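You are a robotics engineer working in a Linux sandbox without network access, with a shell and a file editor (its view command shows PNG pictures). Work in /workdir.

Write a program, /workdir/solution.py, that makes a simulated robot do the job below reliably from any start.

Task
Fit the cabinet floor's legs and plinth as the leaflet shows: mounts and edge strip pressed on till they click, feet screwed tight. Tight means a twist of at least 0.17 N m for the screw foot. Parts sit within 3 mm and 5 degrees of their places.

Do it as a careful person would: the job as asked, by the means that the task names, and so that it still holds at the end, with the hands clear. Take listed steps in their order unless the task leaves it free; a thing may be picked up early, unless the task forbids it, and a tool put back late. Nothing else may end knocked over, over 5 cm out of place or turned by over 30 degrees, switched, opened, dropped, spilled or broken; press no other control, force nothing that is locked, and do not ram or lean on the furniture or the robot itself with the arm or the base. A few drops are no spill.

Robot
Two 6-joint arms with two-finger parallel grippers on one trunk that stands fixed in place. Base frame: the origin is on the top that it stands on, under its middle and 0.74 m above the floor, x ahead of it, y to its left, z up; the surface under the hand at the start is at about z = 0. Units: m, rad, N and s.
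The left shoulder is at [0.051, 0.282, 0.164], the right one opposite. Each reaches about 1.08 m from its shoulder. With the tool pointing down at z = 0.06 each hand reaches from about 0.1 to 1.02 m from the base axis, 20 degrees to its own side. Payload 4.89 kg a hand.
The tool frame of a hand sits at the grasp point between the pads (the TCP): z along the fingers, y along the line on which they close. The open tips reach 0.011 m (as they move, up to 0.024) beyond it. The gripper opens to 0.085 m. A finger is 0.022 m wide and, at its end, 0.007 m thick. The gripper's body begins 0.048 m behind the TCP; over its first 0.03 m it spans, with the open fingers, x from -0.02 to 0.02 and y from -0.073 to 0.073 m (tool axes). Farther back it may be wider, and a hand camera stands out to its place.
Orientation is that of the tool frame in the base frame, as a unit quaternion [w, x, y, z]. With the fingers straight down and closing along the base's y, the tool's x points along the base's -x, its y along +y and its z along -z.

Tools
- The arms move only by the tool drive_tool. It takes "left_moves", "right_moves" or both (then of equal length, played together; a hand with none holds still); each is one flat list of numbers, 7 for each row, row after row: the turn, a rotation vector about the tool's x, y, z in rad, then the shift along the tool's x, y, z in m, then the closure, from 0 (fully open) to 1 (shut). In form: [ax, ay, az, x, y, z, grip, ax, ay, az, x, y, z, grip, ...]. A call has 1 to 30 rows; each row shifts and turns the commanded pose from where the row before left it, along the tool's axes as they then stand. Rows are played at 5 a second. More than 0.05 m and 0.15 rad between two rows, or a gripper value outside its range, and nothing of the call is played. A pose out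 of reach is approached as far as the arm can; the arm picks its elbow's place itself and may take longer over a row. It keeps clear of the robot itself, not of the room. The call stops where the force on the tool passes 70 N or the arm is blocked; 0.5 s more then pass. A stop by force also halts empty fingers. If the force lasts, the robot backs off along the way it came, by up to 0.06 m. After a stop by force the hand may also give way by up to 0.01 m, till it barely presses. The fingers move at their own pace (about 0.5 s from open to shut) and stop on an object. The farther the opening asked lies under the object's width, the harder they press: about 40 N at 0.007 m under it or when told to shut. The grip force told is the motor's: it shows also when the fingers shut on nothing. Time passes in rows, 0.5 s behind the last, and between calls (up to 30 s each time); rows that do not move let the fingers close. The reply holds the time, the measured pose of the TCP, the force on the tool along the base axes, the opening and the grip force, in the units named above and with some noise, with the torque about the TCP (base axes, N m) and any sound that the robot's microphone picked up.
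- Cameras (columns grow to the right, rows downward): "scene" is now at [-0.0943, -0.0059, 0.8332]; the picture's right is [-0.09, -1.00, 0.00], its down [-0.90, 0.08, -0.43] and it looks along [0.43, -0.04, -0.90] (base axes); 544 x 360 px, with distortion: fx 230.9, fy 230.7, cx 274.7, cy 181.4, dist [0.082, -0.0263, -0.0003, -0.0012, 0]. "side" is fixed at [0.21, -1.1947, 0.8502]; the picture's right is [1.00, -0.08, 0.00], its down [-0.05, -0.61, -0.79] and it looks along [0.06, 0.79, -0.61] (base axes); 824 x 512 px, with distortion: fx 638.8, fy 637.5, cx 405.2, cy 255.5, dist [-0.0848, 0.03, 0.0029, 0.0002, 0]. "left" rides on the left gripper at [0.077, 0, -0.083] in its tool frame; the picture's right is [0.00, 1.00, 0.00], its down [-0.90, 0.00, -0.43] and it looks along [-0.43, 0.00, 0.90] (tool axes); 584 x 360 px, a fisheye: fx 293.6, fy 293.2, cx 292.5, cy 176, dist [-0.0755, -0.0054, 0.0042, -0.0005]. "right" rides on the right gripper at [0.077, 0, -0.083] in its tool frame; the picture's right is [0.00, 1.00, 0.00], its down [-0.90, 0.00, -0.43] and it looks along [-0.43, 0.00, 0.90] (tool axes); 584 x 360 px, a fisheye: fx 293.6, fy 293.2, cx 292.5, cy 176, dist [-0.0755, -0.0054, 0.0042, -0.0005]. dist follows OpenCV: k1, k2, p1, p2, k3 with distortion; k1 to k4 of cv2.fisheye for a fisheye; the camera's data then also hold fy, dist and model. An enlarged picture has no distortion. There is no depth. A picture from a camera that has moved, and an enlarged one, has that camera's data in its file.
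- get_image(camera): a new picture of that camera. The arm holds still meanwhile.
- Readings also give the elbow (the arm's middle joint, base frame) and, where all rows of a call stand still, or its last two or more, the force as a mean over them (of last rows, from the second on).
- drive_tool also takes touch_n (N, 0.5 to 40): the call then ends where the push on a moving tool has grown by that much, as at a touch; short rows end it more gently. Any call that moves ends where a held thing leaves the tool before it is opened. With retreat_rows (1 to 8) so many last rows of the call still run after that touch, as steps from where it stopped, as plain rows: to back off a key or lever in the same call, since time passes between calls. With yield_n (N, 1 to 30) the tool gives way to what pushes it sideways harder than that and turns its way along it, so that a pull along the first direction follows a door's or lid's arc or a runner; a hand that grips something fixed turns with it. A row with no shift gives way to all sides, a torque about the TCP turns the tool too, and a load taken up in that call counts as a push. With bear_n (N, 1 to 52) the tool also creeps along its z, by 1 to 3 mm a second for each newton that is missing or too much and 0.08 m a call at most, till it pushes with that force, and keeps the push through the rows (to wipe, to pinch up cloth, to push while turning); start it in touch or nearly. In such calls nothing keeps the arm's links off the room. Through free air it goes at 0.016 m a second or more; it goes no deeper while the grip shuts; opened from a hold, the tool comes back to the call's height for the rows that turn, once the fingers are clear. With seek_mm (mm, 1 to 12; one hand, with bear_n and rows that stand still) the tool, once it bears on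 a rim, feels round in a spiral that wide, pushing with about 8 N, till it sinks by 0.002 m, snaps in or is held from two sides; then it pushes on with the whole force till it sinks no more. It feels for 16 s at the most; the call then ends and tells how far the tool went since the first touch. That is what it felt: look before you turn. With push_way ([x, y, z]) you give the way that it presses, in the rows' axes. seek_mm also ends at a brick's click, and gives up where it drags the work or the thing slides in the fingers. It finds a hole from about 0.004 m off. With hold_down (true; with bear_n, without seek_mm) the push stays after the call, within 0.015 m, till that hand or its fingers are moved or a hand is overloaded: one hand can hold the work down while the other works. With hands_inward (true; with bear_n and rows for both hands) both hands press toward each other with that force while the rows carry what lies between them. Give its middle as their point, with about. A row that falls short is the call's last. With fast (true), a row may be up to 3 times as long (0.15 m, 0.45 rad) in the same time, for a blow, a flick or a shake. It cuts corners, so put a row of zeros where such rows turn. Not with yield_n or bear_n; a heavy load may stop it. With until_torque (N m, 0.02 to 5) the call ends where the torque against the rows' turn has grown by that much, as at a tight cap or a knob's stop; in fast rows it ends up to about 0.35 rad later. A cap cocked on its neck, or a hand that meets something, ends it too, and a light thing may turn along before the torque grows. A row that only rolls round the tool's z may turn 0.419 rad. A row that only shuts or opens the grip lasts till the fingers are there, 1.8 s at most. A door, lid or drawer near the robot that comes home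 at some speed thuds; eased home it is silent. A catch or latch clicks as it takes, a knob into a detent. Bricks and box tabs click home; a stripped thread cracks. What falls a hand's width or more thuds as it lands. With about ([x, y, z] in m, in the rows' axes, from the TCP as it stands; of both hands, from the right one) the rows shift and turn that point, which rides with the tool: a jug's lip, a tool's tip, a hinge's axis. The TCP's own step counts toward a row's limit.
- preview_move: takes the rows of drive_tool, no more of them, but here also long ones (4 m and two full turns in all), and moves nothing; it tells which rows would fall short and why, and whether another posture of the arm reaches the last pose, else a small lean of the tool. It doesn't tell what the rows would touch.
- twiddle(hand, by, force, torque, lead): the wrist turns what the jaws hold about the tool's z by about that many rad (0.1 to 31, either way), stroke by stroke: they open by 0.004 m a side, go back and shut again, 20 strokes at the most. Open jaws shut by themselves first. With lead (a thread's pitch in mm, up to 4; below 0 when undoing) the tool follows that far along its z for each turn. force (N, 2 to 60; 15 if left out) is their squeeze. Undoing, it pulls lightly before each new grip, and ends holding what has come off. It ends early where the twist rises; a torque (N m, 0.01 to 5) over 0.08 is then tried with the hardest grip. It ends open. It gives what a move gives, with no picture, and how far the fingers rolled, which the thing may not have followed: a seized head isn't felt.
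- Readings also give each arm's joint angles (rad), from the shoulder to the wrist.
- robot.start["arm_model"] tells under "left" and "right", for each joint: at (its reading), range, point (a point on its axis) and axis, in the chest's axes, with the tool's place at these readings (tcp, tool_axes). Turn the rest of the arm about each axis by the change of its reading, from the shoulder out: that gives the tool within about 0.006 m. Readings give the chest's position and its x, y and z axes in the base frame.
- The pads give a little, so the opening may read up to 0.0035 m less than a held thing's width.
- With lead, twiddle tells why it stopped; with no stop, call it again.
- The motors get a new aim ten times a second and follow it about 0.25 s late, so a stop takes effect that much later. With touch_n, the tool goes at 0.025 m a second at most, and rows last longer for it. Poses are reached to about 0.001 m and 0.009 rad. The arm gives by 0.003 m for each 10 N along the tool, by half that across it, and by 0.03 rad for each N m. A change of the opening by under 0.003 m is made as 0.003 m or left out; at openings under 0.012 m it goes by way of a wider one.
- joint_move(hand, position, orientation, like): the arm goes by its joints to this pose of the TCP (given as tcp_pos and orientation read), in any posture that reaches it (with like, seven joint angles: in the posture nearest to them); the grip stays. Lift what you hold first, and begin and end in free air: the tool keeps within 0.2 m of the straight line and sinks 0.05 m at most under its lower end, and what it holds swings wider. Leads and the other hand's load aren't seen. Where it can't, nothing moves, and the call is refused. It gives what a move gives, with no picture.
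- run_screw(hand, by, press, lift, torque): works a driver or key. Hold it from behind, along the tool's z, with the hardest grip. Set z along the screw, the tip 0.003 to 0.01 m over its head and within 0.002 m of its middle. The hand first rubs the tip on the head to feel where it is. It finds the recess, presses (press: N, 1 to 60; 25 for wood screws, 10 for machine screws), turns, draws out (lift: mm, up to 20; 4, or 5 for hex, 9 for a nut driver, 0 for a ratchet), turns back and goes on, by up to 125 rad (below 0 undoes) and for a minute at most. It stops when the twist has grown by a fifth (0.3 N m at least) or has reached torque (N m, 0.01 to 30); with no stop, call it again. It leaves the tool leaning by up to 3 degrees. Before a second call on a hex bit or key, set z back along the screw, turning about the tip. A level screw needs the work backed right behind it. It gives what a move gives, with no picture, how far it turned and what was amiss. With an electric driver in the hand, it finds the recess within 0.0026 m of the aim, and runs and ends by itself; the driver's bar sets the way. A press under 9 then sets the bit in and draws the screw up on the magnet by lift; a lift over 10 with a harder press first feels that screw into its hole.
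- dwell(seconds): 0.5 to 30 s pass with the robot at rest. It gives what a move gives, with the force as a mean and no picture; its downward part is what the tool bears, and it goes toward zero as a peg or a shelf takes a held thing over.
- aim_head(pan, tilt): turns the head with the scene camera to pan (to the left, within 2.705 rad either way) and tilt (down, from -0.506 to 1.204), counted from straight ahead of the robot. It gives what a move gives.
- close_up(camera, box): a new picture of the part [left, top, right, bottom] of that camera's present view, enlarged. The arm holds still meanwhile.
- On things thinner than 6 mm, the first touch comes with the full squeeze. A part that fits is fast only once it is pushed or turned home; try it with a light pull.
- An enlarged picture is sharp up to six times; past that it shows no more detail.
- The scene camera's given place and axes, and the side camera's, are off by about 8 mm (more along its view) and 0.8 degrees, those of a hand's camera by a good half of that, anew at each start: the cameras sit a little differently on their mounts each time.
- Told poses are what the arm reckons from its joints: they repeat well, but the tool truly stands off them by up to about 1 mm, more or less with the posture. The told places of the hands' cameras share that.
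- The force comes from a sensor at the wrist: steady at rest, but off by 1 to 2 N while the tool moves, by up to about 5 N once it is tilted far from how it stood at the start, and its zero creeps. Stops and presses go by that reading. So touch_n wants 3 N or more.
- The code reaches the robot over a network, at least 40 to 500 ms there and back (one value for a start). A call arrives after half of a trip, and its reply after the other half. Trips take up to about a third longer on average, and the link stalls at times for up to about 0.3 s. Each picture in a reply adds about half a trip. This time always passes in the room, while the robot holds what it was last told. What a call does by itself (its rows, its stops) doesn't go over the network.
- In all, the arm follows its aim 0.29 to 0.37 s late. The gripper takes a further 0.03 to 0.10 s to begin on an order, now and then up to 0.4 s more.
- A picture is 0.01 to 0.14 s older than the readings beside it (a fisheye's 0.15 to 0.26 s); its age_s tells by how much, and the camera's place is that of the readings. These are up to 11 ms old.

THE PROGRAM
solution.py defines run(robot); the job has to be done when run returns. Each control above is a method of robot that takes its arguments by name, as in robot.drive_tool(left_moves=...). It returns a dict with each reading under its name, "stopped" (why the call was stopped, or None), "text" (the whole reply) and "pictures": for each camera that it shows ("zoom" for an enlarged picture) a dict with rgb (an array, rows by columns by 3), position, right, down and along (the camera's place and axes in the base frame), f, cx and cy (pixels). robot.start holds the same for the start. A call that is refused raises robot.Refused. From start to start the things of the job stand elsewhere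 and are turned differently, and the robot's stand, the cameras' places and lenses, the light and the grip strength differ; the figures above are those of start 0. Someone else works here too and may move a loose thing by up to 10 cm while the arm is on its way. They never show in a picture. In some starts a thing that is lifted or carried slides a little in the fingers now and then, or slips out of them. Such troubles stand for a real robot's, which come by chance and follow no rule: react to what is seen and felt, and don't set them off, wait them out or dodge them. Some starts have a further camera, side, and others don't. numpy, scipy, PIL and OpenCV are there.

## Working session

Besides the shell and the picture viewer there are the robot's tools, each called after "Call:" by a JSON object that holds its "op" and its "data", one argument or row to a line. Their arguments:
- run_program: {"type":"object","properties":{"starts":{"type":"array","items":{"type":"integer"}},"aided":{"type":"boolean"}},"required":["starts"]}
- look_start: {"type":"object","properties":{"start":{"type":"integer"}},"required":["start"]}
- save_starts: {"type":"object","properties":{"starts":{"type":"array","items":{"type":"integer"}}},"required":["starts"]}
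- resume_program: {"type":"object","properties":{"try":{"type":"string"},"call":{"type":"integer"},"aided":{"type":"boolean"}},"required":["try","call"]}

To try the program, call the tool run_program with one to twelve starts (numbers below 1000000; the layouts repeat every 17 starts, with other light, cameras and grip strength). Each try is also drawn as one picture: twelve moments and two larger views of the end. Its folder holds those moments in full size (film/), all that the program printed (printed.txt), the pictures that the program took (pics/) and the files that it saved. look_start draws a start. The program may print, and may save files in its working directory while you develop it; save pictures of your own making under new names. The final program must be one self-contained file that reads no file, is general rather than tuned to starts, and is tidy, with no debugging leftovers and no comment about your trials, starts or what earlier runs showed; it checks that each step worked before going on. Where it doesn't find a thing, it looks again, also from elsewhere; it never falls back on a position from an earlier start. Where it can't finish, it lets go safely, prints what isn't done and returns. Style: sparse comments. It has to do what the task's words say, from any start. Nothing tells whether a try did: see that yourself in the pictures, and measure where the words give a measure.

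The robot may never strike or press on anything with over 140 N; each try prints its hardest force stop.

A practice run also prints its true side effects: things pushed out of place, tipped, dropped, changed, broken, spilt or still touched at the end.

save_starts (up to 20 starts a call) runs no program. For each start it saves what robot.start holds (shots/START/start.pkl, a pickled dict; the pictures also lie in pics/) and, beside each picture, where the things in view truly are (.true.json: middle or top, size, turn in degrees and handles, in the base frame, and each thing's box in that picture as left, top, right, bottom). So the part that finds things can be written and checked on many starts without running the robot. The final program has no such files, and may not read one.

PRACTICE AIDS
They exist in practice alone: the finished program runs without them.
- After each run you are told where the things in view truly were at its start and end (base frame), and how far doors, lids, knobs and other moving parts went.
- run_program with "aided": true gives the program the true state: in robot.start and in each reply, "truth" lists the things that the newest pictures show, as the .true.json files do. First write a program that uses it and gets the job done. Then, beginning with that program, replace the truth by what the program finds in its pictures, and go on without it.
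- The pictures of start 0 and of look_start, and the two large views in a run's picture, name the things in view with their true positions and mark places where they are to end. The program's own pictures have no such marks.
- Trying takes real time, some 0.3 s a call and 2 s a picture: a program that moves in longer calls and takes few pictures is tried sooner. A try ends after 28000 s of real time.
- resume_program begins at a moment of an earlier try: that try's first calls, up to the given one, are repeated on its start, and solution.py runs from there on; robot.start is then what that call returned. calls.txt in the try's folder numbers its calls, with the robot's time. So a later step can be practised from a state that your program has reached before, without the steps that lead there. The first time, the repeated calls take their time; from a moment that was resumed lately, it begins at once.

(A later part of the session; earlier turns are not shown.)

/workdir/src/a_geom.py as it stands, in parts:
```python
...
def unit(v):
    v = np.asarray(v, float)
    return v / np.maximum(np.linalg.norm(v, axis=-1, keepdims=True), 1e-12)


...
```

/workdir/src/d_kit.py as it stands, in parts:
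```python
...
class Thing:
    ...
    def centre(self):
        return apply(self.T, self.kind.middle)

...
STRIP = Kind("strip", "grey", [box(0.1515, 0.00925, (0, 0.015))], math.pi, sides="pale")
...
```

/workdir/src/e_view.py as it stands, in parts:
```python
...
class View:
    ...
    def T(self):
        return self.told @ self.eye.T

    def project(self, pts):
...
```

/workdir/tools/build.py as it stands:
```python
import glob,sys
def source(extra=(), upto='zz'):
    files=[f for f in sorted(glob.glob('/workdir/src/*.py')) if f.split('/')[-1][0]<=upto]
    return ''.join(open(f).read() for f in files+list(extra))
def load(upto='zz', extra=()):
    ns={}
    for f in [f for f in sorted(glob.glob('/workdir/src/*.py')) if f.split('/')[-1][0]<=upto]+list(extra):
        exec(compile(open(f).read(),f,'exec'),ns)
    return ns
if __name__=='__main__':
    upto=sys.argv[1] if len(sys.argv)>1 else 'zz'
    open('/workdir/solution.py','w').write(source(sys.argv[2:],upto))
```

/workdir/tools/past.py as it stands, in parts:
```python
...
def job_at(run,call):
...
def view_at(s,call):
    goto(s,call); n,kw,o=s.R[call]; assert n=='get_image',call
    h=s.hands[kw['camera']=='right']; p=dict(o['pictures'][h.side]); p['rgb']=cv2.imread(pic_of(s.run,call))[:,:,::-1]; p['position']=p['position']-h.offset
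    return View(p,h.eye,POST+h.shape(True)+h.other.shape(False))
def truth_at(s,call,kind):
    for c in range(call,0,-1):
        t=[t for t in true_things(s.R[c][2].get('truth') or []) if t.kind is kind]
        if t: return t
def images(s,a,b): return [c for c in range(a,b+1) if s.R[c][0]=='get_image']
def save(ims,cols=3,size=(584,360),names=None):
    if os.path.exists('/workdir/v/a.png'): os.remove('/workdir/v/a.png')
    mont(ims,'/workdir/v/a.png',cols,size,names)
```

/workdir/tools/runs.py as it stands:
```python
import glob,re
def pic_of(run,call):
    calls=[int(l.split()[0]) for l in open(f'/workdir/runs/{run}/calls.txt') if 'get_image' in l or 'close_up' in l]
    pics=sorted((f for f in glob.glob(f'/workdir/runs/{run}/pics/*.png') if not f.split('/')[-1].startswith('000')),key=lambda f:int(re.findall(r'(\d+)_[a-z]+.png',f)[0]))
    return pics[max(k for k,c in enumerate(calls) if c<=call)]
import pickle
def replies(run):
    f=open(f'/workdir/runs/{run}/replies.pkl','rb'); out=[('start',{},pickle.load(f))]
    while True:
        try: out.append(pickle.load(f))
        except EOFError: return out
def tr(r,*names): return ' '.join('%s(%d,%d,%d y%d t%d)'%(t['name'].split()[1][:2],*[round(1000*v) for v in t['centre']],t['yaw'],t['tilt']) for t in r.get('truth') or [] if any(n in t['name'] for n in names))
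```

Call:
{"op": "run_program", "data": {
  "starts": [44,45,46,47,48,49,50,51,52,53,54,55],
  "aided": true
}}

```text
start 44: the program ran to its end; ended at 1032 s after 537 calls; force stops 0; side effects: none; picture: runs/041_start44/film.png
truly, at the start (base frame, m): cabinet floor panel middle [0.349, -0.161, 0.012], turned 101.0 degrees; plinth clip middle [0.489, 0.134, 0.015], turned 62.0 degrees; plinth clip middle [0.414, -0.456, 0.015], turned 173.0 degrees; plinth board middle [0.34, 0.06, 0.047], turned 0.0 degrees; leg mount middle [0.182, -0.133, 0.02], turned 99.0 degrees; screw foot middle [0.104, 0.086, 0.028], turned -134.0 degrees; leg mount middle [0.527, -0.458, 0.02], turned 119.0 degrees; screw foot middle [0.424, -0.598, 0.028], turned -77.0 degrees; leg mount middle [0.272, 0.295, 0.02], turned 61.0 degrees; screw foot middle [0.625, 0.13, 0.028], turned 17.0 degrees; leg mount middle [0.184, -0.248, 0.02], turned 25.0 degrees; screw foot middle [0.153, -0.567, 0.028], turned -78.0 degrees; plinth edge strip middle [0.357, -0.374, 0.008], turned -6.0 degrees; leaflet middle [0.655, -0.186, 0.133], turned -91.0 degrees; taped screw carton middle [0.71, -0.7, 0.03], turned -98.0 degrees
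truly, at the end (base frame, m): cabinet floor panel middle [0.349, -0.162, 0.012], turned 101.0 degrees; plinth clip middle [0.395, -0.047, 0.041], turned 100.0 degrees; plinth clip middle [0.434, -0.253, 0.041], turned 101.0 degrees; plinth board middle [0.439, -0.145, 0.069], turned -79.0 degrees; leg mount middle [0.38, -0.049, 0.041], turned 100.0 degrees; screw foot middle [0.419, -0.256, 0.083], turned -117.0 degrees; leg mount middle [0.419, -0.256, 0.041], turned -80.0 degrees; screw foot middle [0.38, -0.049, 0.083], turned 12.0 degrees; leg mount middle [0.317, -0.275, 0.041], turned -80.0 degrees; screw foot middle [0.278, -0.068, 0.083], turned 35.0 degrees; leg mount middle [0.278, -0.068, 0.041], turned 100.0 degrees; screw foot middle [0.317, -0.275, 0.083], turned 29.0 degrees; plinth edge strip middle [0.439, -0.145, 0.103], turned 101.0 degrees
Setback: a clip is not where it was
All parts are fitted.

start 45: the program ran to its end; ended at 1147 s after 534 calls; force stops 0; side effects: none; picture: runs/041_start45/film.png
truly, at the start (base frame, m): cabinet floor panel middle [0.296, 0.013, 0.012], turned 9.0 degrees; plinth clip middle [0.552, 0.356, 0.015], turned -49.0 degrees; plinth clip middle [0.498, -0.316, 0.015], turned 163.0 degrees; plinth board middle [0.34, 0.26, 0.047], turned 0.0 degrees; leg mount middle [0.276, 0.289, 0.045], turned 0.0 degrees; screw foot middle [0.201, 0.425, 0.028], turned 116.0 degrees; leg mount middle [0.243, -0.428, 0.02], turned 56.0 degrees; screw foot middle [0.355, -0.394, 0.028], turned -62.0 degrees; leg mount middle [0.309, 0.538, 0.02], turned 170.0 degrees; screw foot middle [0.402, 0.475, 0.028], turned 61.0 degrees; leg mount middle [0.17, -0.338, 0.02], turned -17.0 degrees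; screw foot middle [0.556, -0.22, 0.028], turned 167.0 degrees; plinth edge strip middle [0.225, -0.15, 0.008], turned 3.0 degrees; leaflet middle [0.649, 0.053, 0.133], turned -97.0 degrees; taped screw carton middle [0.71, -0.5, 0.03], turned -98.0 degrees
truly, at the end (base frame, m): cabinet floor panel middle [0.295, 0.014, 0.012], turned 8.0 degrees; plinth clip middle [0.2, -0.067, 0.041], turned 8.0 degrees; plinth clip middle [0.409, -0.037, 0.041], turned 7.0 degrees; plinth board middle [0.307, -0.076, 0.069], turned 8.0 degrees; leg mount middle [0.184, 0.051, 0.041], turned 7.0 degrees; screw foot middle [0.184, 0.051, 0.083], turned 168.0 degrees; leg mount middle [0.392, 0.081, 0.041], turned 8.0 degrees; screw foot middle [0.392, 0.081, 0.083], turned -16.0 degrees; leg mount middle [0.407, -0.022, 0.041], turned -173.0 degrees; screw foot middle [0.198, -0.052, 0.083], turned -23.0 degrees; leg mount middle [0.198, -0.052, 0.041], turned 7.0 degrees; screw foot middle [0.407, -0.022, 0.083], turned -178.0 degrees; plinth edge strip middle [0.307, -0.077, 0.103], turned 8.0 degrees
All parts are fitted.

start 46: the program ran to its end; ended at 999 s after 500 calls; force stops 0; side effects: none; picture: runs/041_start46/film.png
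truly, at the start (base frame, m): cabinet floor panel middle [0.33, 0.15, 0.012], turned -90.0 degrees; plinth clip middle [0.511, 0.425, 0.015], turned -34.0 degrees; plinth clip middle [0.047, -0.116, 0.015], turned 84.0 degrees; plinth board middle [0.34, 0.36, 0.047], turned 0.0 degrees; leg mount middle [0.255, 0.44, 0.044], turned -90.0 degrees; screw foot middle [0.146, 0.522, 0.028], turned -165.0 degrees; leg mount middle [0.469, -0.246, 0.02], turned -100.0 degrees; screw foot middle [0.34, -0.299, 0.028], turned 30.0 degrees; leg mount middle [0.147, 0.176, 0.02], turned -23.0 degrees; screw foot middle [0.406, 0.524, 0.028], turned -165.0 degrees; leg mount middle [0.437, -0.183, 0.02], turned -37.0 degrees; screw foot middle [0.345, -0.225, 0.036], turned -90.0 degrees; plinth edge strip middle [0.327, -0.058, 0.008], turned 0.0 degrees; leaflet middle [0.622, 0.08, 0.133], turned -92.0 degrees
truly, at the end (base frame, m): cabinet floor panel middle [0.329, 0.15, 0.012], turned -90.0 degrees; plinth clip middle [0.262, 0.256, 0.041], turned -91.0 degrees; plinth clip middle [0.262, 0.045, 0.041], turned -91.0 degrees; plinth board middle [0.238, 0.15, 0.069], turned -90.0 degrees; leg mount middle [0.381, 0.045, 0.041], turned 89.0 degrees; screw foot middle [0.277, 0.256, 0.083], turned 118.0 degrees; leg mount middle [0.277, 0.256, 0.041], turned -91.0 degrees; screw foot middle [0.381, 0.255, 0.083], turned 98.0 degrees; leg mount middle [0.277, 0.045, 0.041], turned -91.0 degrees; screw foot middle [0.381, 0.045, 0.083], turned 139.0 degrees; leg mount middle [0.381, 0.255, 0.041], turned -90.0 degrees; screw foot middle [0.277, 0.045, 0.083], turned -64.0 degrees; plinth edge strip middle [0.237, 0.15, 0.103], turned 90.0 degrees
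All parts are fitted.

start 47: the program ran to its end; ended at 1049 s after 527 calls; force stops 0; side effects: none; picture: runs/041_start47/film.png
truly, at the start (base frame, m): cabinet floor panel middle [0.261, -0.012, 0.012], turned -180.0 degrees; plinth clip middle [0.546, 0.201, 0.015], turned 95.0 degrees; plinth clip middle [0.476, -0.392, 0.015], turned 45.0 degrees; plinth board middle [0.34, 0.16, 0.047], turned 0.0 degrees; leg mount middle [0.527, 0.293, 0.02], turned 38.0 degrees; screw foot middle [0.187, 0.343, 0.028], turned -138.0 degrees; leg mount middle [0.275, -0.521, 0.02], turned -63.0 degrees; screw foot middle [0.178, -0.48, 0.02], turned -39.0 degrees; leg mount middle [0.423, 0.336, 0.02], turned -12.0 degrees; screw foot middle [0.335, 0.405, 0.02], turned 28.0 degrees; leg mount middle [0.183, -0.302, 0.02], turned 138.0 degrees; screw foot middle [0.105, -0.203, 0.028], turned 88.0 degrees; plinth edge strip middle [0.34, -0.26, 0.008], turned 0.0 degrees; taped screw carton middle [0.71, -0.6, 0.03], turned -98.0 degrees; leaflet middle [0.634, -0.12, 0.133], turned -88.0 degrees
truly, at the end (base frame, m): cabinet floor panel middle [0.261, -0.012, 0.012], turned -180.0 degrees; plinth clip middle [0.155, 0.055, 0.041], turned 179.0 degrees; plinth clip middle [0.366, 0.055, 0.041], turned 180.0 degrees; plinth board middle [0.261, 0.079, 0.069], turned 0.0 degrees; leg mount middle [0.366, 0.04, 0.041], turned 179.0 degrees; screw foot middle [0.366, -0.064, 0.083], turned -149.0 degrees; leg mount middle [0.156, -0.064, 0.041], turned -1.0 degrees; screw foot middle [0.156, -0.064, 0.083], turned -3.0 degrees; leg mount middle [0.366, -0.064, 0.041], turned 0.0 degrees; screw foot middle [0.155, 0.04, 0.083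], turned 94.0 degrees; leg mount middle [0.155, 0.04, 0.041], turned 179.0 degrees; screw foot middle [0.366, 0.04, 0.083], turned 130.0 degrees; plinth edge strip middle [0.261, 0.08, 0.103], turned -180.0 degrees
All parts are fitted.

start 48: the program ran to its end; ended at 1122 s after 501 calls; force stops 0; side effects: none; picture: runs/041_start48/film.png
truly, at the start (base frame, m): cabinet floor panel middle [0.247, -0.074, 0.012], turned -28.0 degrees; plinth clip middle [0.511, 0.215, 0.015], turned -133.0 degrees; plinth clip middle [0.245, -0.576, 0.015], turned -118.0 degrees; plinth board middle [0.34, 0.11, 0.047], turned 0.0 degrees; leg mount middle [0.186, 0.153, 0.02], turned 26.0 degrees; screw foot middle [0.117, 0.302, 0.028], turned -81.0 degrees; leg mount middle [0.527, -0.374, 0.02], turned 97.0 degrees; screw foot middle [0.477, -0.462, 0.028], turned 83.0 degrees; leg mount middle [0.345, 0.19, 0.044], turned -90.0 degrees; screw foot middle [0.293, 0.366, 0.028], turned 169.0 degrees; leg mount middle [0.27, -0.284, 0.028], turned -19.0 degrees; screw foot middle [0.419, -0.403, 0.02], turned 83.0 degrees; plinth edge strip middle [0.256, -0.316, 0.008], turned 7.0 degrees; leaflet middle [0.642, -0.11, 0.133], turned -85.0 degrees; taped screw carton middle [0.71, -0.65, 0.03], turned -98.0 degrees
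truly, at the end (base frame, m): cabinet floor panel middle [0.247, -0.074, 0.012], turned -28.0 degrees; plinth clip middle [0.123, -0.085, 0.041], turned -28.0 degrees; plinth clip middle [0.309, -0.182, 0.041], turned -28.0 degrees; plinth board middle [0.205, -0.156, 0.069], turned -28.0 degrees; leg mount middle [0.13, -0.072, 0.041], turned -28.0 degrees; screw foot middle [0.13, -0.072, 0.083], turned -39.0 degrees; leg mount middle [0.316, -0.169, 0.041], turned -29.0 degrees; screw foot middle [0.177, 0.02, 0.083], turned 169.0 degrees; leg mount middle [0.364, -0.077, 0.041], turned -29.0 degrees; screw foot middle [0.364, -0.077, 0.083], turned 108.0 degrees; leg mount middle [0.177, 0.02, 0.041], turned 152.0 degrees; screw foot middle [0.316, -0.169, 0.083], turned -136.0 degrees; plinth edge strip middle [0.205, -0.156, 0.103], turned -28.0 degrees
All parts are fitted.

start 49: the program ran to its end; ended at 1335 s after 589 calls; force stops 0; side effects: none; picture: runs/041_start49/film.png
truly, at the start (base frame, m): cabinet floor panel middle [0.332, 0.142, 0.012], turned 0.0 degrees; plinth clip middle [0.304, 0.627, 0.015], turned 137.0 degrees; plinth clip middle [0.485, -0.154, 0.015], turned 96.0 degrees; plinth board middle [0.34, 0.36, 0.047], turned 0.0 degrees; leg mount middle [0.255, 0.44, 0.044], turned -90.0 degrees; screw foot middle [0.187, 0.542, 0.028], turned 108.0 degrees; leg mount middle [0.3, -0.067, 0.02], turned 60.0 degrees; screw foot middle [0.345, -0.324, 0.028], turned -7.0 degrees; leg mount middle [0.146, 0.313, 0.02], turned -143.0 degrees; screw foot middle [0.468, 0.492, 0.028], turned 6.0 degrees; leg mount middle [0.194, -0.211, 0.02], turned 11.0 degrees; screw foot middle [0.401, -0.053,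 0.028], turned -8.0 degrees; plinth edge strip middle [0.157, -0.148, 0.008], turned 81.0 degrees; taped screw carton middle [0.71, -0.4, 0.03], turned -98.0 degrees
truly, at the end (base frame, m): cabinet floor panel middle [0.333, 0.141, 0.012], turned 0.0 degrees; plinth clip middle [0.228, 0.074, 0.041], turned 0.0 degrees; plinth clip middle [0.438, 0.075, 0.041], turned 0.0 degrees; plinth board middle [0.334, 0.05, 0.069], turned -180.0 degrees; leg mount middle [0.438, 0.09, 0.041], turned 179.0 degrees; screw foot middle [0.227, 0.193, 0.083], turned 120.0 degrees; leg mount middle [0.437, 0.194, 0.041], turned -180.0 degrees; screw foot middle [0.228, 0.089, 0.083], turned 19.0 degrees; leg mount middle [0.228, 0.089, 0.041], turned 179.0 degrees; screw foot middle [0.437, 0.194, 0.083], turned -29.0 degrees; leg mount middle [0.227, 0.193, 0.041], turned 179.0 degrees; screw foot middle [0.438, 0.09, 0.083], turned 13.0 degrees; plinth edge strip middle [0.334, 0.05, 0.103], turned -180.0 degrees
Setback: the left arm found no free way
Setback: the panel was not where it had been
All parts are fitted.

start 50: the program ran to its end; ended at 1239 s after 503 calls; force stops 0; side effects: none; picture: runs/041_start50/film.png
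truly, at the start (base frame, m): cabinet floor panel middle [0.287, 0.015, 0.012], turned -2.0 degrees; plinth clip middle [0.493, 0.343, 0.015], turned -178.0 degrees; plinth clip middle [0.632, -0.239, 0.015], turned 61.0 degrees; plinth board middle [0.34, 0.26, 0.047], turned 0.0 degrees; leg mount middle [0.186, 0.388, 0.02], turned 122.0 degrees; screw foot middle [0.202, 0.504, 0.028], turned 99.0 degrees; leg mount middle [0.507, -0.243, 0.02], turned -50.0 degrees; screw foot middle [0.255, -0.384, 0.028], turned 47.0 degrees; leg mount middle [0.261, 0.177, 0.023], turned -82.0 degrees; screw foot middle [0.345, 0.425, 0.036], turned -90.0 degrees; leg mount middle [0.15, -0.184, 0.028], turned -155.0 degrees; screw foot middle [0.146, -0.266, 0.028], turned 165.0 degrees; plinth edge strip middle [0.276, -0.155, 0.008], turned -2.0 degrees; taped screw carton middle [0.71, -0.5, 0.03], turned -98.0 degrees; leaflet middle [0.617, 0.066, 0.133], turned -91.0 degrees
truly, at the end (base frame, m): cabinet floor panel middle [0.286, 0.016, 0.012], turned -1.0 degrees; plinth clip middle [0.391, -0.053, 0.041], turned -1.0 degrees; plinth clip middle [0.181, -0.05, 0.041], turned -1.0 degrees; plinth board middle [0.284, -0.076, 0.069], turned -1.0 degrees; leg mount middle [0.182, 0.069, 0.041], turned 178.0 degrees; screw foot middle [0.182, 0.069, 0.083], turned 112.0 degrees; leg mount middle [0.392, 0.066, 0.041], turned -2.0 degrees; screw foot middle [0.181, -0.035, 0.083], turned 78.0 degrees; leg mount middle [0.181, -0.035, 0.041], turned 178.0 degrees; screw foot middle [0.392, 0.066, 0.083], turned -144.0 degrees; leg mount middle [0.391, -0.038, 0.041], turned -2.0 degrees; screw foot middle [0.391, -0.038, 0.083], turned -153.0 degrees; plinth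 edge strip middle [0.284, -0.076, 0.103], turned -1.0 degrees
All parts are fitted.

start 51: the program ran to its end; ended at 1119 s after 514 calls; force stops 0; side effects: none; picture: runs/041_start51/film.png
truly, at the start (base frame, m): cabinet floor panel middle [0.275, -0.049, 0.012], turned -8.0 degrees; plinth clip middle [0.429, 0.306, 0.015], turned -164.0 degrees; plinth clip middle [0.437, -0.383, 0.015], turned -164.0 degrees; plinth board middle [0.34, 0.16, 0.047], turned 0.0 degrees; leg mount middle [0.503, 0.247, 0.02], turned -124.0 degrees; screw foot middle [0.469, 0.4, 0.028], turned 24.0 degrees; leg mount middle [0.172, -0.38, 0.02], turned -93.0 degrees; screw foot middle [0.369, -0.521, 0.028], turned 119.0 degrees; leg mount middle [0.226, 0.416, 0.02], turned -164.0 degrees; screw foot middle [0.329, 0.388, 0.028], turned 80.0 degrees; leg mount middle [0.399, -0.238, 0.032], turned 7.0 degrees; screw foot middle [0.223, -0.479, 0.028], turned 49.0 degrees; plinth edge strip middle [0.272, -0.261, 0.008], turned -170.0 degrees; leaflet middle [0.638, -0.112, 0.133], turned -95.0 degrees; taped screw carton middle [0.71, -0.6, 0.03], turned -98.0 degrees
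truly, at the end (base frame, m): cabinet floor panel middle [0.275, -0.053, 0.012], turned -9.0 degrees; plinth clip middle [0.368, -0.135, 0.041], turned -9.0 degrees; plinth clip middle [0.161, -0.103, 0.041], turned -9.0 degrees; plinth board middle [0.261, -0.143, 0.069], turned -9.0 degrees; leg mount middle [0.387, -0.018, 0.041], turned 170.0 degrees; screw foot middle [0.179, 0.015, 0.083], turned -36.0 degrees; leg mount middle [0.163, -0.088, 0.041], turned 170.0 degrees; screw foot middle [0.387, -0.018, 0.083], turned -153.0 degrees; leg mount middle [0.179, 0.015, 0.041], turned 170.0 degrees; screw foot middle [0.37, -0.12, 0.083], turned 43.0 degrees; leg mount middle [0.37, -0.12, 0.041], turned 171.0 degrees; screw foot middle [0.163, -0.088, 0.083], turned 74.0 degrees; plinth edge strip middle [0.261, -0.144, 0.103], turned -9.0 degrees
All parts are fitted.

start 52: the program ran to its end; ended at 1089 s after 543 calls; force stops 0; side effects: none; picture: runs/041_start52/film.png
truly, at the start (base frame, m): cabinet floor panel middle [0.228, -0.171, 0.012], turned -13.0 degrees; plinth clip middle [0.479, 0.163, 0.015], turned 53.0 degrees; plinth clip middle [0.513, -0.504, 0.015], turned -83.0 degrees; plinth board middle [0.34, 0.06, 0.047], turned 0.0 degrees; leg mount middle [0.344, 0.301, 0.02], turned 1.0 degrees; screw foot middle [0.108, 0.225, 0.028], turned 17.0 degrees; leg mount middle [0.298, -0.362, 0.02], turned 89.0 degrees; screw foot middle [0.192, -0.579, 0.028], turned 51.0 degrees; leg mount middle [0.444, 0.28, 0.02], turned -171.0 degrees; screw foot middle [0.196, 0.158, 0.028], turned 142.0 degrees; leg mount middle [0.195, -0.359, 0.02], turned -73.0 degrees; screw foot middle [0.343, -0.594, 0.028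], turned 52.0 degrees; plinth edge strip middle [0.488, -0.268, 0.008], turned -92.0 degrees; leaflet middle [0.633, -0.103, 0.133], turned -89.0 degrees
truly, at the end (base frame, m): cabinet floor panel middle [0.229, -0.17, 0.012], turned -13.0 degrees; plinth clip middle [0.316, -0.259, 0.042], turned -14.0 degrees; plinth clip middle [0.111, -0.211, 0.042], turned -14.0 degrees; plinth board middle [0.206, -0.261, 0.067], turned -13.0 degrees; leg mount middle [0.319, -0.245, 0.041], turned -14.0 degrees; screw foot middle [0.319, -0.245, 0.083], turned -31.0 degrees; leg mount middle [0.139, -0.095, 0.041], turned -14.0 degrees; screw foot middle [0.115, -0.197, 0.083], turned -31.0 degrees; leg mount middle [0.343, -0.144, 0.041], turned -14.0 degrees; screw foot middle [0.343, -0.144, 0.083], turned 109.0 degrees; leg mount middle [0.115, -0.197, 0.041], turned 166.0 degrees; screw foot middle [0.139, -0.095, 0.083], turned 160.0 degrees; plinth edge strip middle [0.484, -0.281, 0.009], turned -101.0 degrees
Setback: the left arm was held up (stopped in row 6 (left hand): the held thing left the tool; the commanded pose is now the measured one)
Setback: the right arm was held up (stopped in row 6 (right hand): the held thing left the tool; the commanded pose is now the measured one)
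Setback: no way was found to move a clip
Setback: the left arm was held up (stopped in row 4 (left hand): the held thing left the tool; the commanded pose is now the measured one)
Setback: no way was found to move a strip
Setback: no way was found to move a strip
Setback: no way was found to move a strip
Not done: a strip is not fitted

start 53: the program ran to its end; ended at 1184 s after 513 calls; force stops 0; side effects: none; picture: runs/041_start53/film.png
truly, at the start (base frame, m): cabinet floor panel middle [0.199, 0.16, 0.012], turned -84.0 degrees; plinth clip middle [0.546, 0.557, 0.015], turned 31.0 degrees; plinth clip middle [0.51, -0.227, 0.015], turned 22.0 degrees; plinth board middle [0.34, 0.36, 0.047], turned 0.0 degrees; leg mount middle [0.387, 0.245, 0.023], turned -96.0 degrees; screw foot middle [0.403, 0.472, 0.028], turned 117.0 degrees; leg mount middle [0.145, -0.176, 0.02], turned -82.0 degrees; screw foot middle [0.229, -0.292, 0.028], turned -164.0 degrees; leg mount middle [0.174, 0.549, 0.02], turned 49.0 degrees; screw foot middle [0.472, 0.297, 0.028], turned 107.0 degrees; leg mount middle [0.438, 0.102, 0.023], turned -3.0 degrees; screw foot middle [0.34, -0.335, 0.028], turned -26.0 degrees; plinth edge strip middle [0.351, -0.07, 0.008], turned -2.0 degrees; leaflet middle [0.629, 0.091, 0.133], turned -93.0 degrees
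truly, at the end (base frame, m): cabinet floor panel middle [0.276, 0.166, 0.012], turned -84.0 degrees; plinth clip middle [0.22, 0.056, 0.041], turned -85.0 degrees; plinth clip middle [0.199, 0.264, 0.041], turned -85.0 degrees; plinth board middle [0.185, 0.157, 0.069], turned -84.0 degrees; leg mount middle [0.317, 0.275, 0.041], turned -85.0 degrees; screw foot middle [0.317, 0.275, 0.083], turned 86.0 degrees; leg mount middle [0.235, 0.057, 0.041], turned -85.0 degrees; screw foot middle [0.214, 0.265, 0.083], turned -105.0 degrees; leg mount middle [0.214, 0.265, 0.041], turned 95.0 degrees; screw foot middle [0.338, 0.067, 0.083], turned 151.0 degrees; leg mount middle [0.338, 0.067, 0.041], turned -85.0 degrees; screw foot middle [0.235, 0.057, 0.083], turned 46.0 degrees; plinth edge strip middle [0.184, 0.157, 0.103], turned -84.0 degrees
All parts are fitted.

start 54: the program ran to its end; ended at 1115 s after 576 calls; force stops 0; side effects: none; picture: runs/041_start54/film.png
truly, at the start (base frame, m): cabinet floor panel middle [0.33, -0.15, 0.012], turned -90.0 degrees; plinth clip middle [0.301, 0.325, 0.015], turned -139.0 degrees; plinth clip middle [0.465, -0.544, 0.015], turned 109.0 degrees; plinth board middle [0.34, 0.06, 0.047], turned 0.0 degrees; leg mount middle [0.51, 0.216, 0.02], turned 164.0 degrees; screw foot middle [0.158, 0.271, 0.028], turned 123.0 degrees; leg mount middle [0.204, -0.391, 0.02], turned 107.0 degrees; screw foot middle [0.192, -0.505, 0.028], turned 116.0 degrees; leg mount middle [0.172, 0.176, 0.02], turned 108.0 degrees; screw foot middle [0.421, 0.327, 0.028], turned 90.0 degrees; leg mount middle [0.504, -0.414, 0.02], turned 149.0 degrees; screw foot middle [0.31, -0.657, 0.028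], turned 92.0 degrees; plinth edge strip middle [0.34, -0.359, 0.008], turned 0.0 degrees; leaflet middle [0.63, -0.078, 0.133], turned -93.0 degrees; taped screw carton middle [0.71, -0.7, 0.03], turned -98.0 degrees
truly, at the end (base frame, m): cabinet floor panel middle [0.329, -0.15, 0.012], turned -90.0 degrees; plinth clip middle [0.262, -0.045, 0.041], turned -90.0 degrees; plinth clip middle [0.261, -0.255, 0.041], turned -91.0 degrees; plinth board middle [0.237, -0.149, 0.069], turned -90.0 degrees; leg mount middle [0.276, -0.255, 0.041], turned -91.0 degrees; screw foot middle [0.277, -0.045, 0.083], turned 102.0 degrees; leg mount middle [0.277, -0.045, 0.041], turned 89.0 degrees; screw foot middle [0.38, -0.255, 0.083], turned 122.0 degrees; leg mount middle [0.38, -0.255, 0.041], turned -91.0 degrees; screw foot middle [0.276, -0.255, 0.083], turned 22.0 degrees; leg mount middle [0.381, -0.045, 0.041], turned -91.0 degrees; screw foot middle [0.381, -0.045, 0.083], turned -157.0 degrees; plinth edge strip middle [0.236, -0.149, 0.103], turned 90.0 degrees
Setback: the left arm was held up (stopped in row 5 (left hand): the held thing left the tool; the commanded pose is now the measured one)
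Setback: the fingers met something on the way to a clip
Setback: the fingers met something on the way to a clip
Setback: the fingers met something on the way to a clip
Setback: a foot is not where it was
Setback: the left arm was held up (stopped in row 5 (left hand): the held thing left the tool; the commanded pose is now the measured one)
All parts are fitted.

start 55: the program ran to its end; ended at 1400 s after 787 calls; force stops 0; side effects: none; picture: runs/041_start55/film.png
truly, at the start (base frame, m): cabinet floor panel middle [0.283, -0.095, 0.012], turned 176.0 degrees; plinth clip middle [0.353, 0.32, 0.015], turned 179.0 degrees; plinth clip middle [0.538, -0.479, 0.015], turned -8.0 degrees; plinth board middle [0.34, 0.06, 0.047], turned 0.0 degrees; leg mount middle [0.489, 0.206, 0.02], turned -104.0 degrees; screw foot middle [0.106, 0.146, 0.028], turned -12.0 degrees; leg mount middle [0.405, -0.342, 0.027], turned -82.0 degrees; screw foot middle [0.135, -0.27, 0.028], turned -79.0 degrees; leg mount middle [0.181, 0.134, 0.02], turned 89.0 degrees; screw foot middle [0.19, 0.318, 0.028], turned 68.0 degrees; leg mount middle [0.18, -0.546, 0.02], turned -177.0 degrees; screw foot middle [0.447, -0.624, 0.028], turned -65.0 degrees; plinth edge strip middle [0.32, -0.358, 0.008], turned -9.0 degrees; taped screw carton middle [0.71, -0.7, 0.03], turned -98.0 degrees; leaflet middle [0.625, -0.174, 0.133], turned -85.0 degrees
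truly, at the end (base frame, m): cabinet floor panel middle [0.282, -0.096, 0.012], turned 176.0 degrees; plinth clip middle [0.391, -0.036, 0.041], turned 175.0 degrees; plinth clip middle [0.182, -0.021, 0.041], turned 175.0 degrees; plinth board middle [0.288, -0.004, 0.069], turned -4.0 degrees; leg mount middle [0.39, -0.051, 0.041], turned 175.0 degrees; screw foot middle [0.39, -0.051, 0.083], turned -37.0 degrees; leg mount middle [0.383, -0.155, 0.041], turned 175.0 degrees; screw foot middle [0.383, -0.155, 0.083], turned -48.0 degrees; leg mount middle [0.18, -0.036, 0.041], turned -5.0 degrees; screw foot middle [0.18, -0.036, 0.083], turned -29.0 degrees; leg mount middle [0.173, -0.14, 0.041], turned -5.0 degrees; screw foot middle [0.173, -0.14, 0.083], turned -57.0 degrees; plinth edge strip middle [0.288, -0.004, 0.103], turned -4.0 degrees
Setback: the left arm was held up (stopped in row 7 (left hand): the held thing left the tool; the commanded pose is now the measured one)
Setback: the right arm was held up (stopped in row 6 (right hand): the held thing left the tool; the commanded pose is now the measured one)
Setback: a clip was not gripped well
Setback: a clip is not where it was
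All parts are fitted.
```

```bash
cd /workdir; grep -nE "SETBACK|next_move|search|review|inspect" runs/041_start52/log.txt | tail -32 | cut -c1-200; echo; grep -hE "SETBACK" runs/041_start{49,54,55,44}/log.txt | grep -v " seat " | cut -c1-130
```

```text
173:  584 #286 inspect err (0.3,0.3,-1.3) yaw 0.0 tilt 0.2/0 
212:  710 #349 next_move right foot (108.7,223.7,27.2) cost 1.0 w51 lean 0,0 FINAL to (318.9,-244.6,55.6) 
213:  717 #352 inspect err (0.3,-0.6,-1.7) yaw 0.0 tilt 0.1/0 
247:  816 #400 next_move right foot (192.5,-580.2,27.7) cost 22.9 w34 lean 46,62 detour to (543.1,-526.7,11.1) 
248:  828 #403 inspect err (0.8,-0.2,0.6) yaw 0.0 tilt 179.7/180 
253:  851 #414 inspect err (0.3,0.6,-0.7) yaw 0.0 tilt 72.0/72 
254:  851 #414 next_move right foot (520.3,-541.4,19.3) cost 2.8 w51 lean 22,50 FINAL to (114.9,-196.8,55.8) 
255:  855 #416 inspect err (0.7,0.8,-0.7) yaw 0.0 tilt 72.3/72 
296:  993 #484 next_move left board (340.6,60.2,46.3) cost 1.1 w12 lean 0,0 FINAL to (208.6,-258.5,29.2) 
297:  997 #486 inspect err (0.2,-0.2,-0.7) yaw -0.1 tilt 0.6/0 
316: 1031 #508 next_move left strip (488.1,-268.9,7.6) cost 1.6 w18 lean 0,7 FINAL to (205.6,-264.4,93.9) 
317: 1034 #510 inspect err (0.4,-1.0,-1.0) yaw -0.4 tilt 0.1/0 
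321: 1044 #515 seat SETBACK the left arm was held up (stopped in row 4 (left hand): the held thing left the tool; the commanded pose is now the measured one)
323: 1046 #517 search strip True 
324: 1046 #517 next_move left strip (486.7,-277.7,7.6) cost 1.7 w18 lean 0,7 FINAL to (205.6,-264.4,93.9) 
325: 1050 #519 inspect err (-0.5,-5.9,-9.9) yaw 0.1 tilt 4.0/90 
327: 1050 #519 next_move left strip (483.5,-286.9,-0.9) cost 5.4 w18 lean 24,20 detour to (440.0,-320.0,0.0) 
328: 1053 #521 inspect err (-3.6,-22.7,-19.1) yaw 0.1 tilt 2.5/90 
330: 1053 #521 next_move NONE 
333: 1059 #525 review err (0.5,-0.9,-0.6) yaw 0.1 tilt 0.5/90 
334: 1059 #525 next_move left strip (484.5,-281.9,8.4) cost 1.5 w18 lean 0,7 FINAL to (205.6,-264.4,93.9) 
335: 1062 #527 inspect err (1.8,6.9,-10.6) yaw 0.1 tilt 4.0/90 
337: 1062 #527 next_move left strip (485.8,-274.1,-1.6) cost 5.4 w18 lean 4,0 detour to (440.0,-320.0,0.0) 
338: 1065 #529 inspect err (3.6,17.3,-23.7) yaw 0.1 tilt 1.5/90 
340: 1065 #529 next_move NONE 
343: 1070 #533 review err (1.3,3.0,-0.7) yaw 0.2 tilt 0.4/90 
344: 1070 #533 next_move left strip (485.3,-278.0,8.3) cost 1.6 w18 lean 0,7 FINAL to (205.6,-264.4,93.9) 
345: 1073 #535 inspect err (1.7,9.4,-11.3) yaw 0.1 tilt 3.6/90 
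347: 1073 #535 next_move left strip (485.7,-271.6,-2.3) cost 6.4 w18 lean 24,20 detour to (440.0,-320.0,0.0) 
348: 1076 #537 inspect err (4.1,22.0,-18.0) yaw 0.1 tilt 2.2/90 
350: 1076 #537 next_move NONE 
353: 1082 #541 review err (0.9,-1.2,-1.5) yaw 0.0 tilt 0.3/90 

  492 #208 take SETBACK the left arm found no free way
 1192 #517 track SETBACK the panel was not where it had been
 1192 #517 track_plinth SETBACK the panel was not where it had been
  408 #207 take SETBACK the fingers met something on the way to a clip
  420 #213 take SETBACK the fingers met something on the way to a clip
  427 #218 take SETBACK the fingers met something on the way to a clip
  787 #400 review SETBACK a foot is not where it was
  787 #400 inspect SETBACK a foot is not where it was
  787 #400 take SETBACK a foot is not where it was
 1010 #510 take SETBACK the left arm was held up (stopped in row 5 (left hand): the held thing left the tool; the commanded pose i
  243 #133 take SETBACK the left arm was held up (stopped in row 7 (left hand): the held thing left the tool; the commanded pose i
  389 #207 take SETBACK the right arm was held up (stopped in row 6 (right hand): the held thing left the tool; the commanded pose
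  614 #342 take SETBACK a clip was not gripped well
  625 #347 review SETBACK a clip is not where it was
  625 #347 inspect SETBACK a clip is not where it was
  625 #347 take SETBACK a clip is not where it was
  400 #200 review SETBACK a clip is not where it was
  400 #200 inspect SETBACK a clip is not where it was
  400 #200 take SETBACK a clip is not where it was
```

View /workdir/runs/041_start52/film.png

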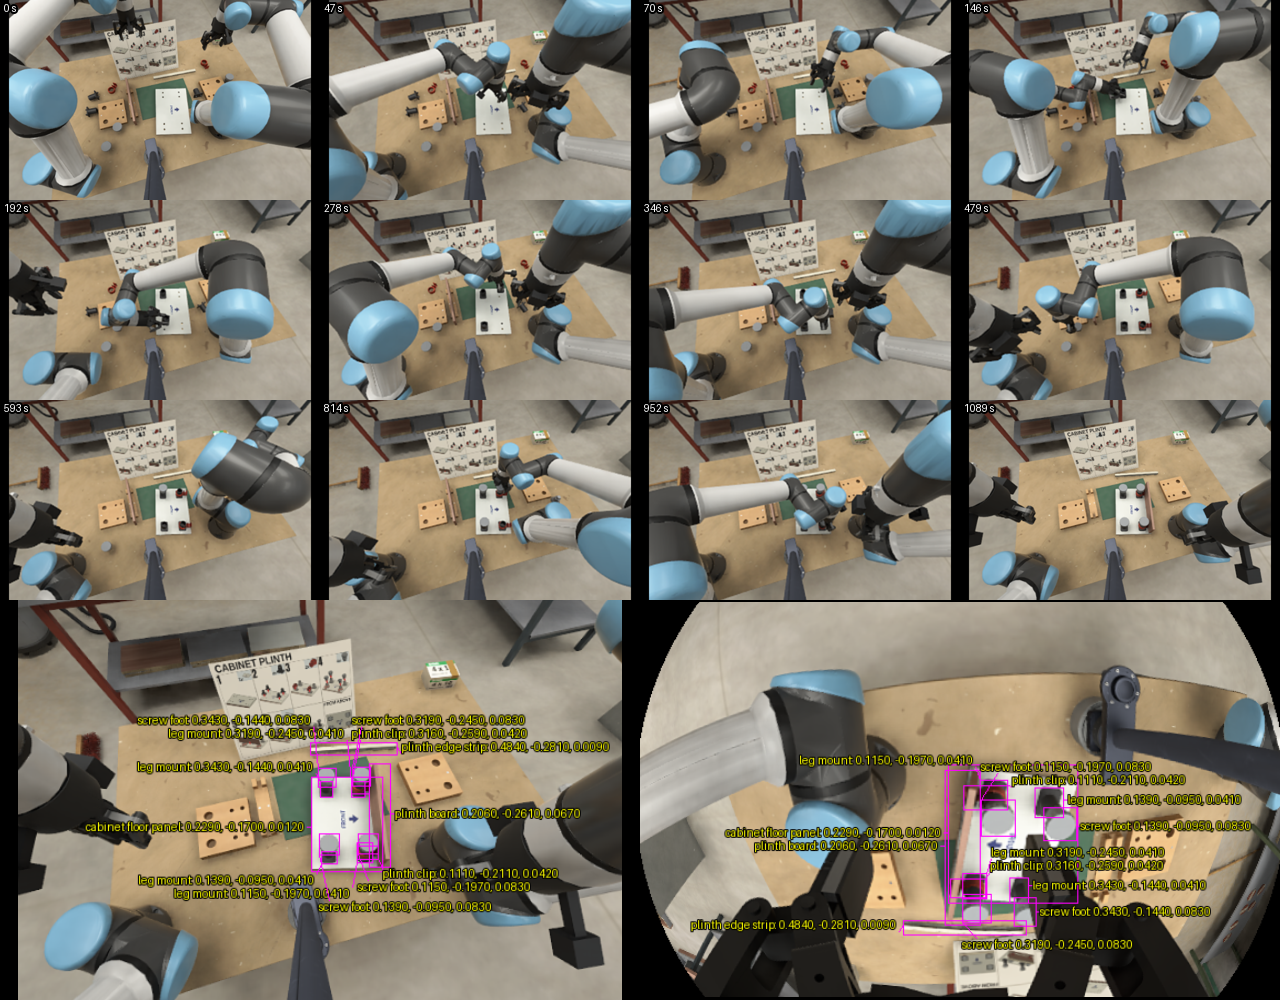

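```bash
cd /workdir && cat > exp/s5.py <<'EOF'
import sys; sys.path[:0]=['/workdir/tools']
from past import *
s=job_at('041_start52',508); ims=[];names=[]
for c in images(s,509,541)[:12]:
    v=view_at(s,c); t=truth_at(s,c,STRIP)[0]; uv=v.project(t.centre()[None])[0]
    raw=cv2.imread(pic_of(s.run,c))[:,:,::-1]
    ims.append(cv2.warpAffine(raw,np.array([[2.5,0,219-2.5*uv[0]],[0,2.5,135-2.5*uv[1]]]),(438,270),flags=cv2.INTER_CUBIC)); names.append('%d %s'%(c,np.round(unit(v.T[:3,3]-t.centre()),1)))
save(ims,4,(438,270),names)
print([t for t in s.R[541][2]['truth'] if 'strip' in t['name']])
EOF
OMP_NUM_THREADS=1 python exp/s5.py; grep -B3 -A8 "#510 take SETBACK" runs/041_start54/log.txt | cut -c1-170; grep -h -B4 "held thing left" runs/0{28,31,36,37,41}_start*/log.txt | grep next_move | awk '{print $5}' | sort | uniq -c
```

```text
[{'name': 'plinth edge strip', 'centre': [0.484, -0.281, 0.009], 'size': [0.303, 0.019, 0.015], 'yaw': -101.0, 'tilt': 90, 'foot_top_z': [0.0, 0.019]}]
 1003 #506 inspect err (-0.5,1.4,-0.6) yaw 0.1 tilt 0.3/0 
 1008 #508      l {'touch_n': 6} 13 p (340.9,60.5,82.9) F [-0.3, -0.7, 0.0] T [0.08, -0.03, -0.04] gap 0.026 q5 0.607  
 1010 #510      l {} 7 p (339.4,60.7,151.7) F [-1.0, -0.5, 0.5] T [0.04, -0.14, -0.03] gap 0.0032 q5 0.607  stopped in row 5 (left hand): the held thing left the tool; th
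 1010 #510 take SETBACK the left arm was held up (stopped in row 5 (left hand): the held thing left the tool; the commanded pose is now the measured one)
 1012 #512 look (360.0,-40.0,20.0) True 
 1012 #512 search board True 
 1012 #512 next_move left board (339.7,60.3,47.0) cost 1.0 w12 lean 0,0 FINAL to (238.0,-148.1,28.3) 
 1012 #513 inspect err (-0.1,1.5,-0.2) yaw 0.3 tilt 0.1/0 
 1018 #515      l {'touch_n': 6} 13 p (340.0,60.5,85.0) F [0.0, -1.2, 0.2] T [0.15, 0.02, -0.03] gap 0.026 q5 0.616  
 1021 #517 take True gap 12.0 
 1026 #520 follow_panel True err (-0.1,1.3,-0.9) yaw -0.2 tilt 0.2/0 at (328.8,-148.7,20.1) -90.2 
 1029 #521      l {'touch_n': 6} 8 p (238.4,-148.1,156.8) F [-0.1, -0.1, -1.1] T [-0.01, 0.0, -0.03] gap 0.012 q5 -0.531  
      1 board
      2 clip
      2 foot
     10 mount
      2 strip
```

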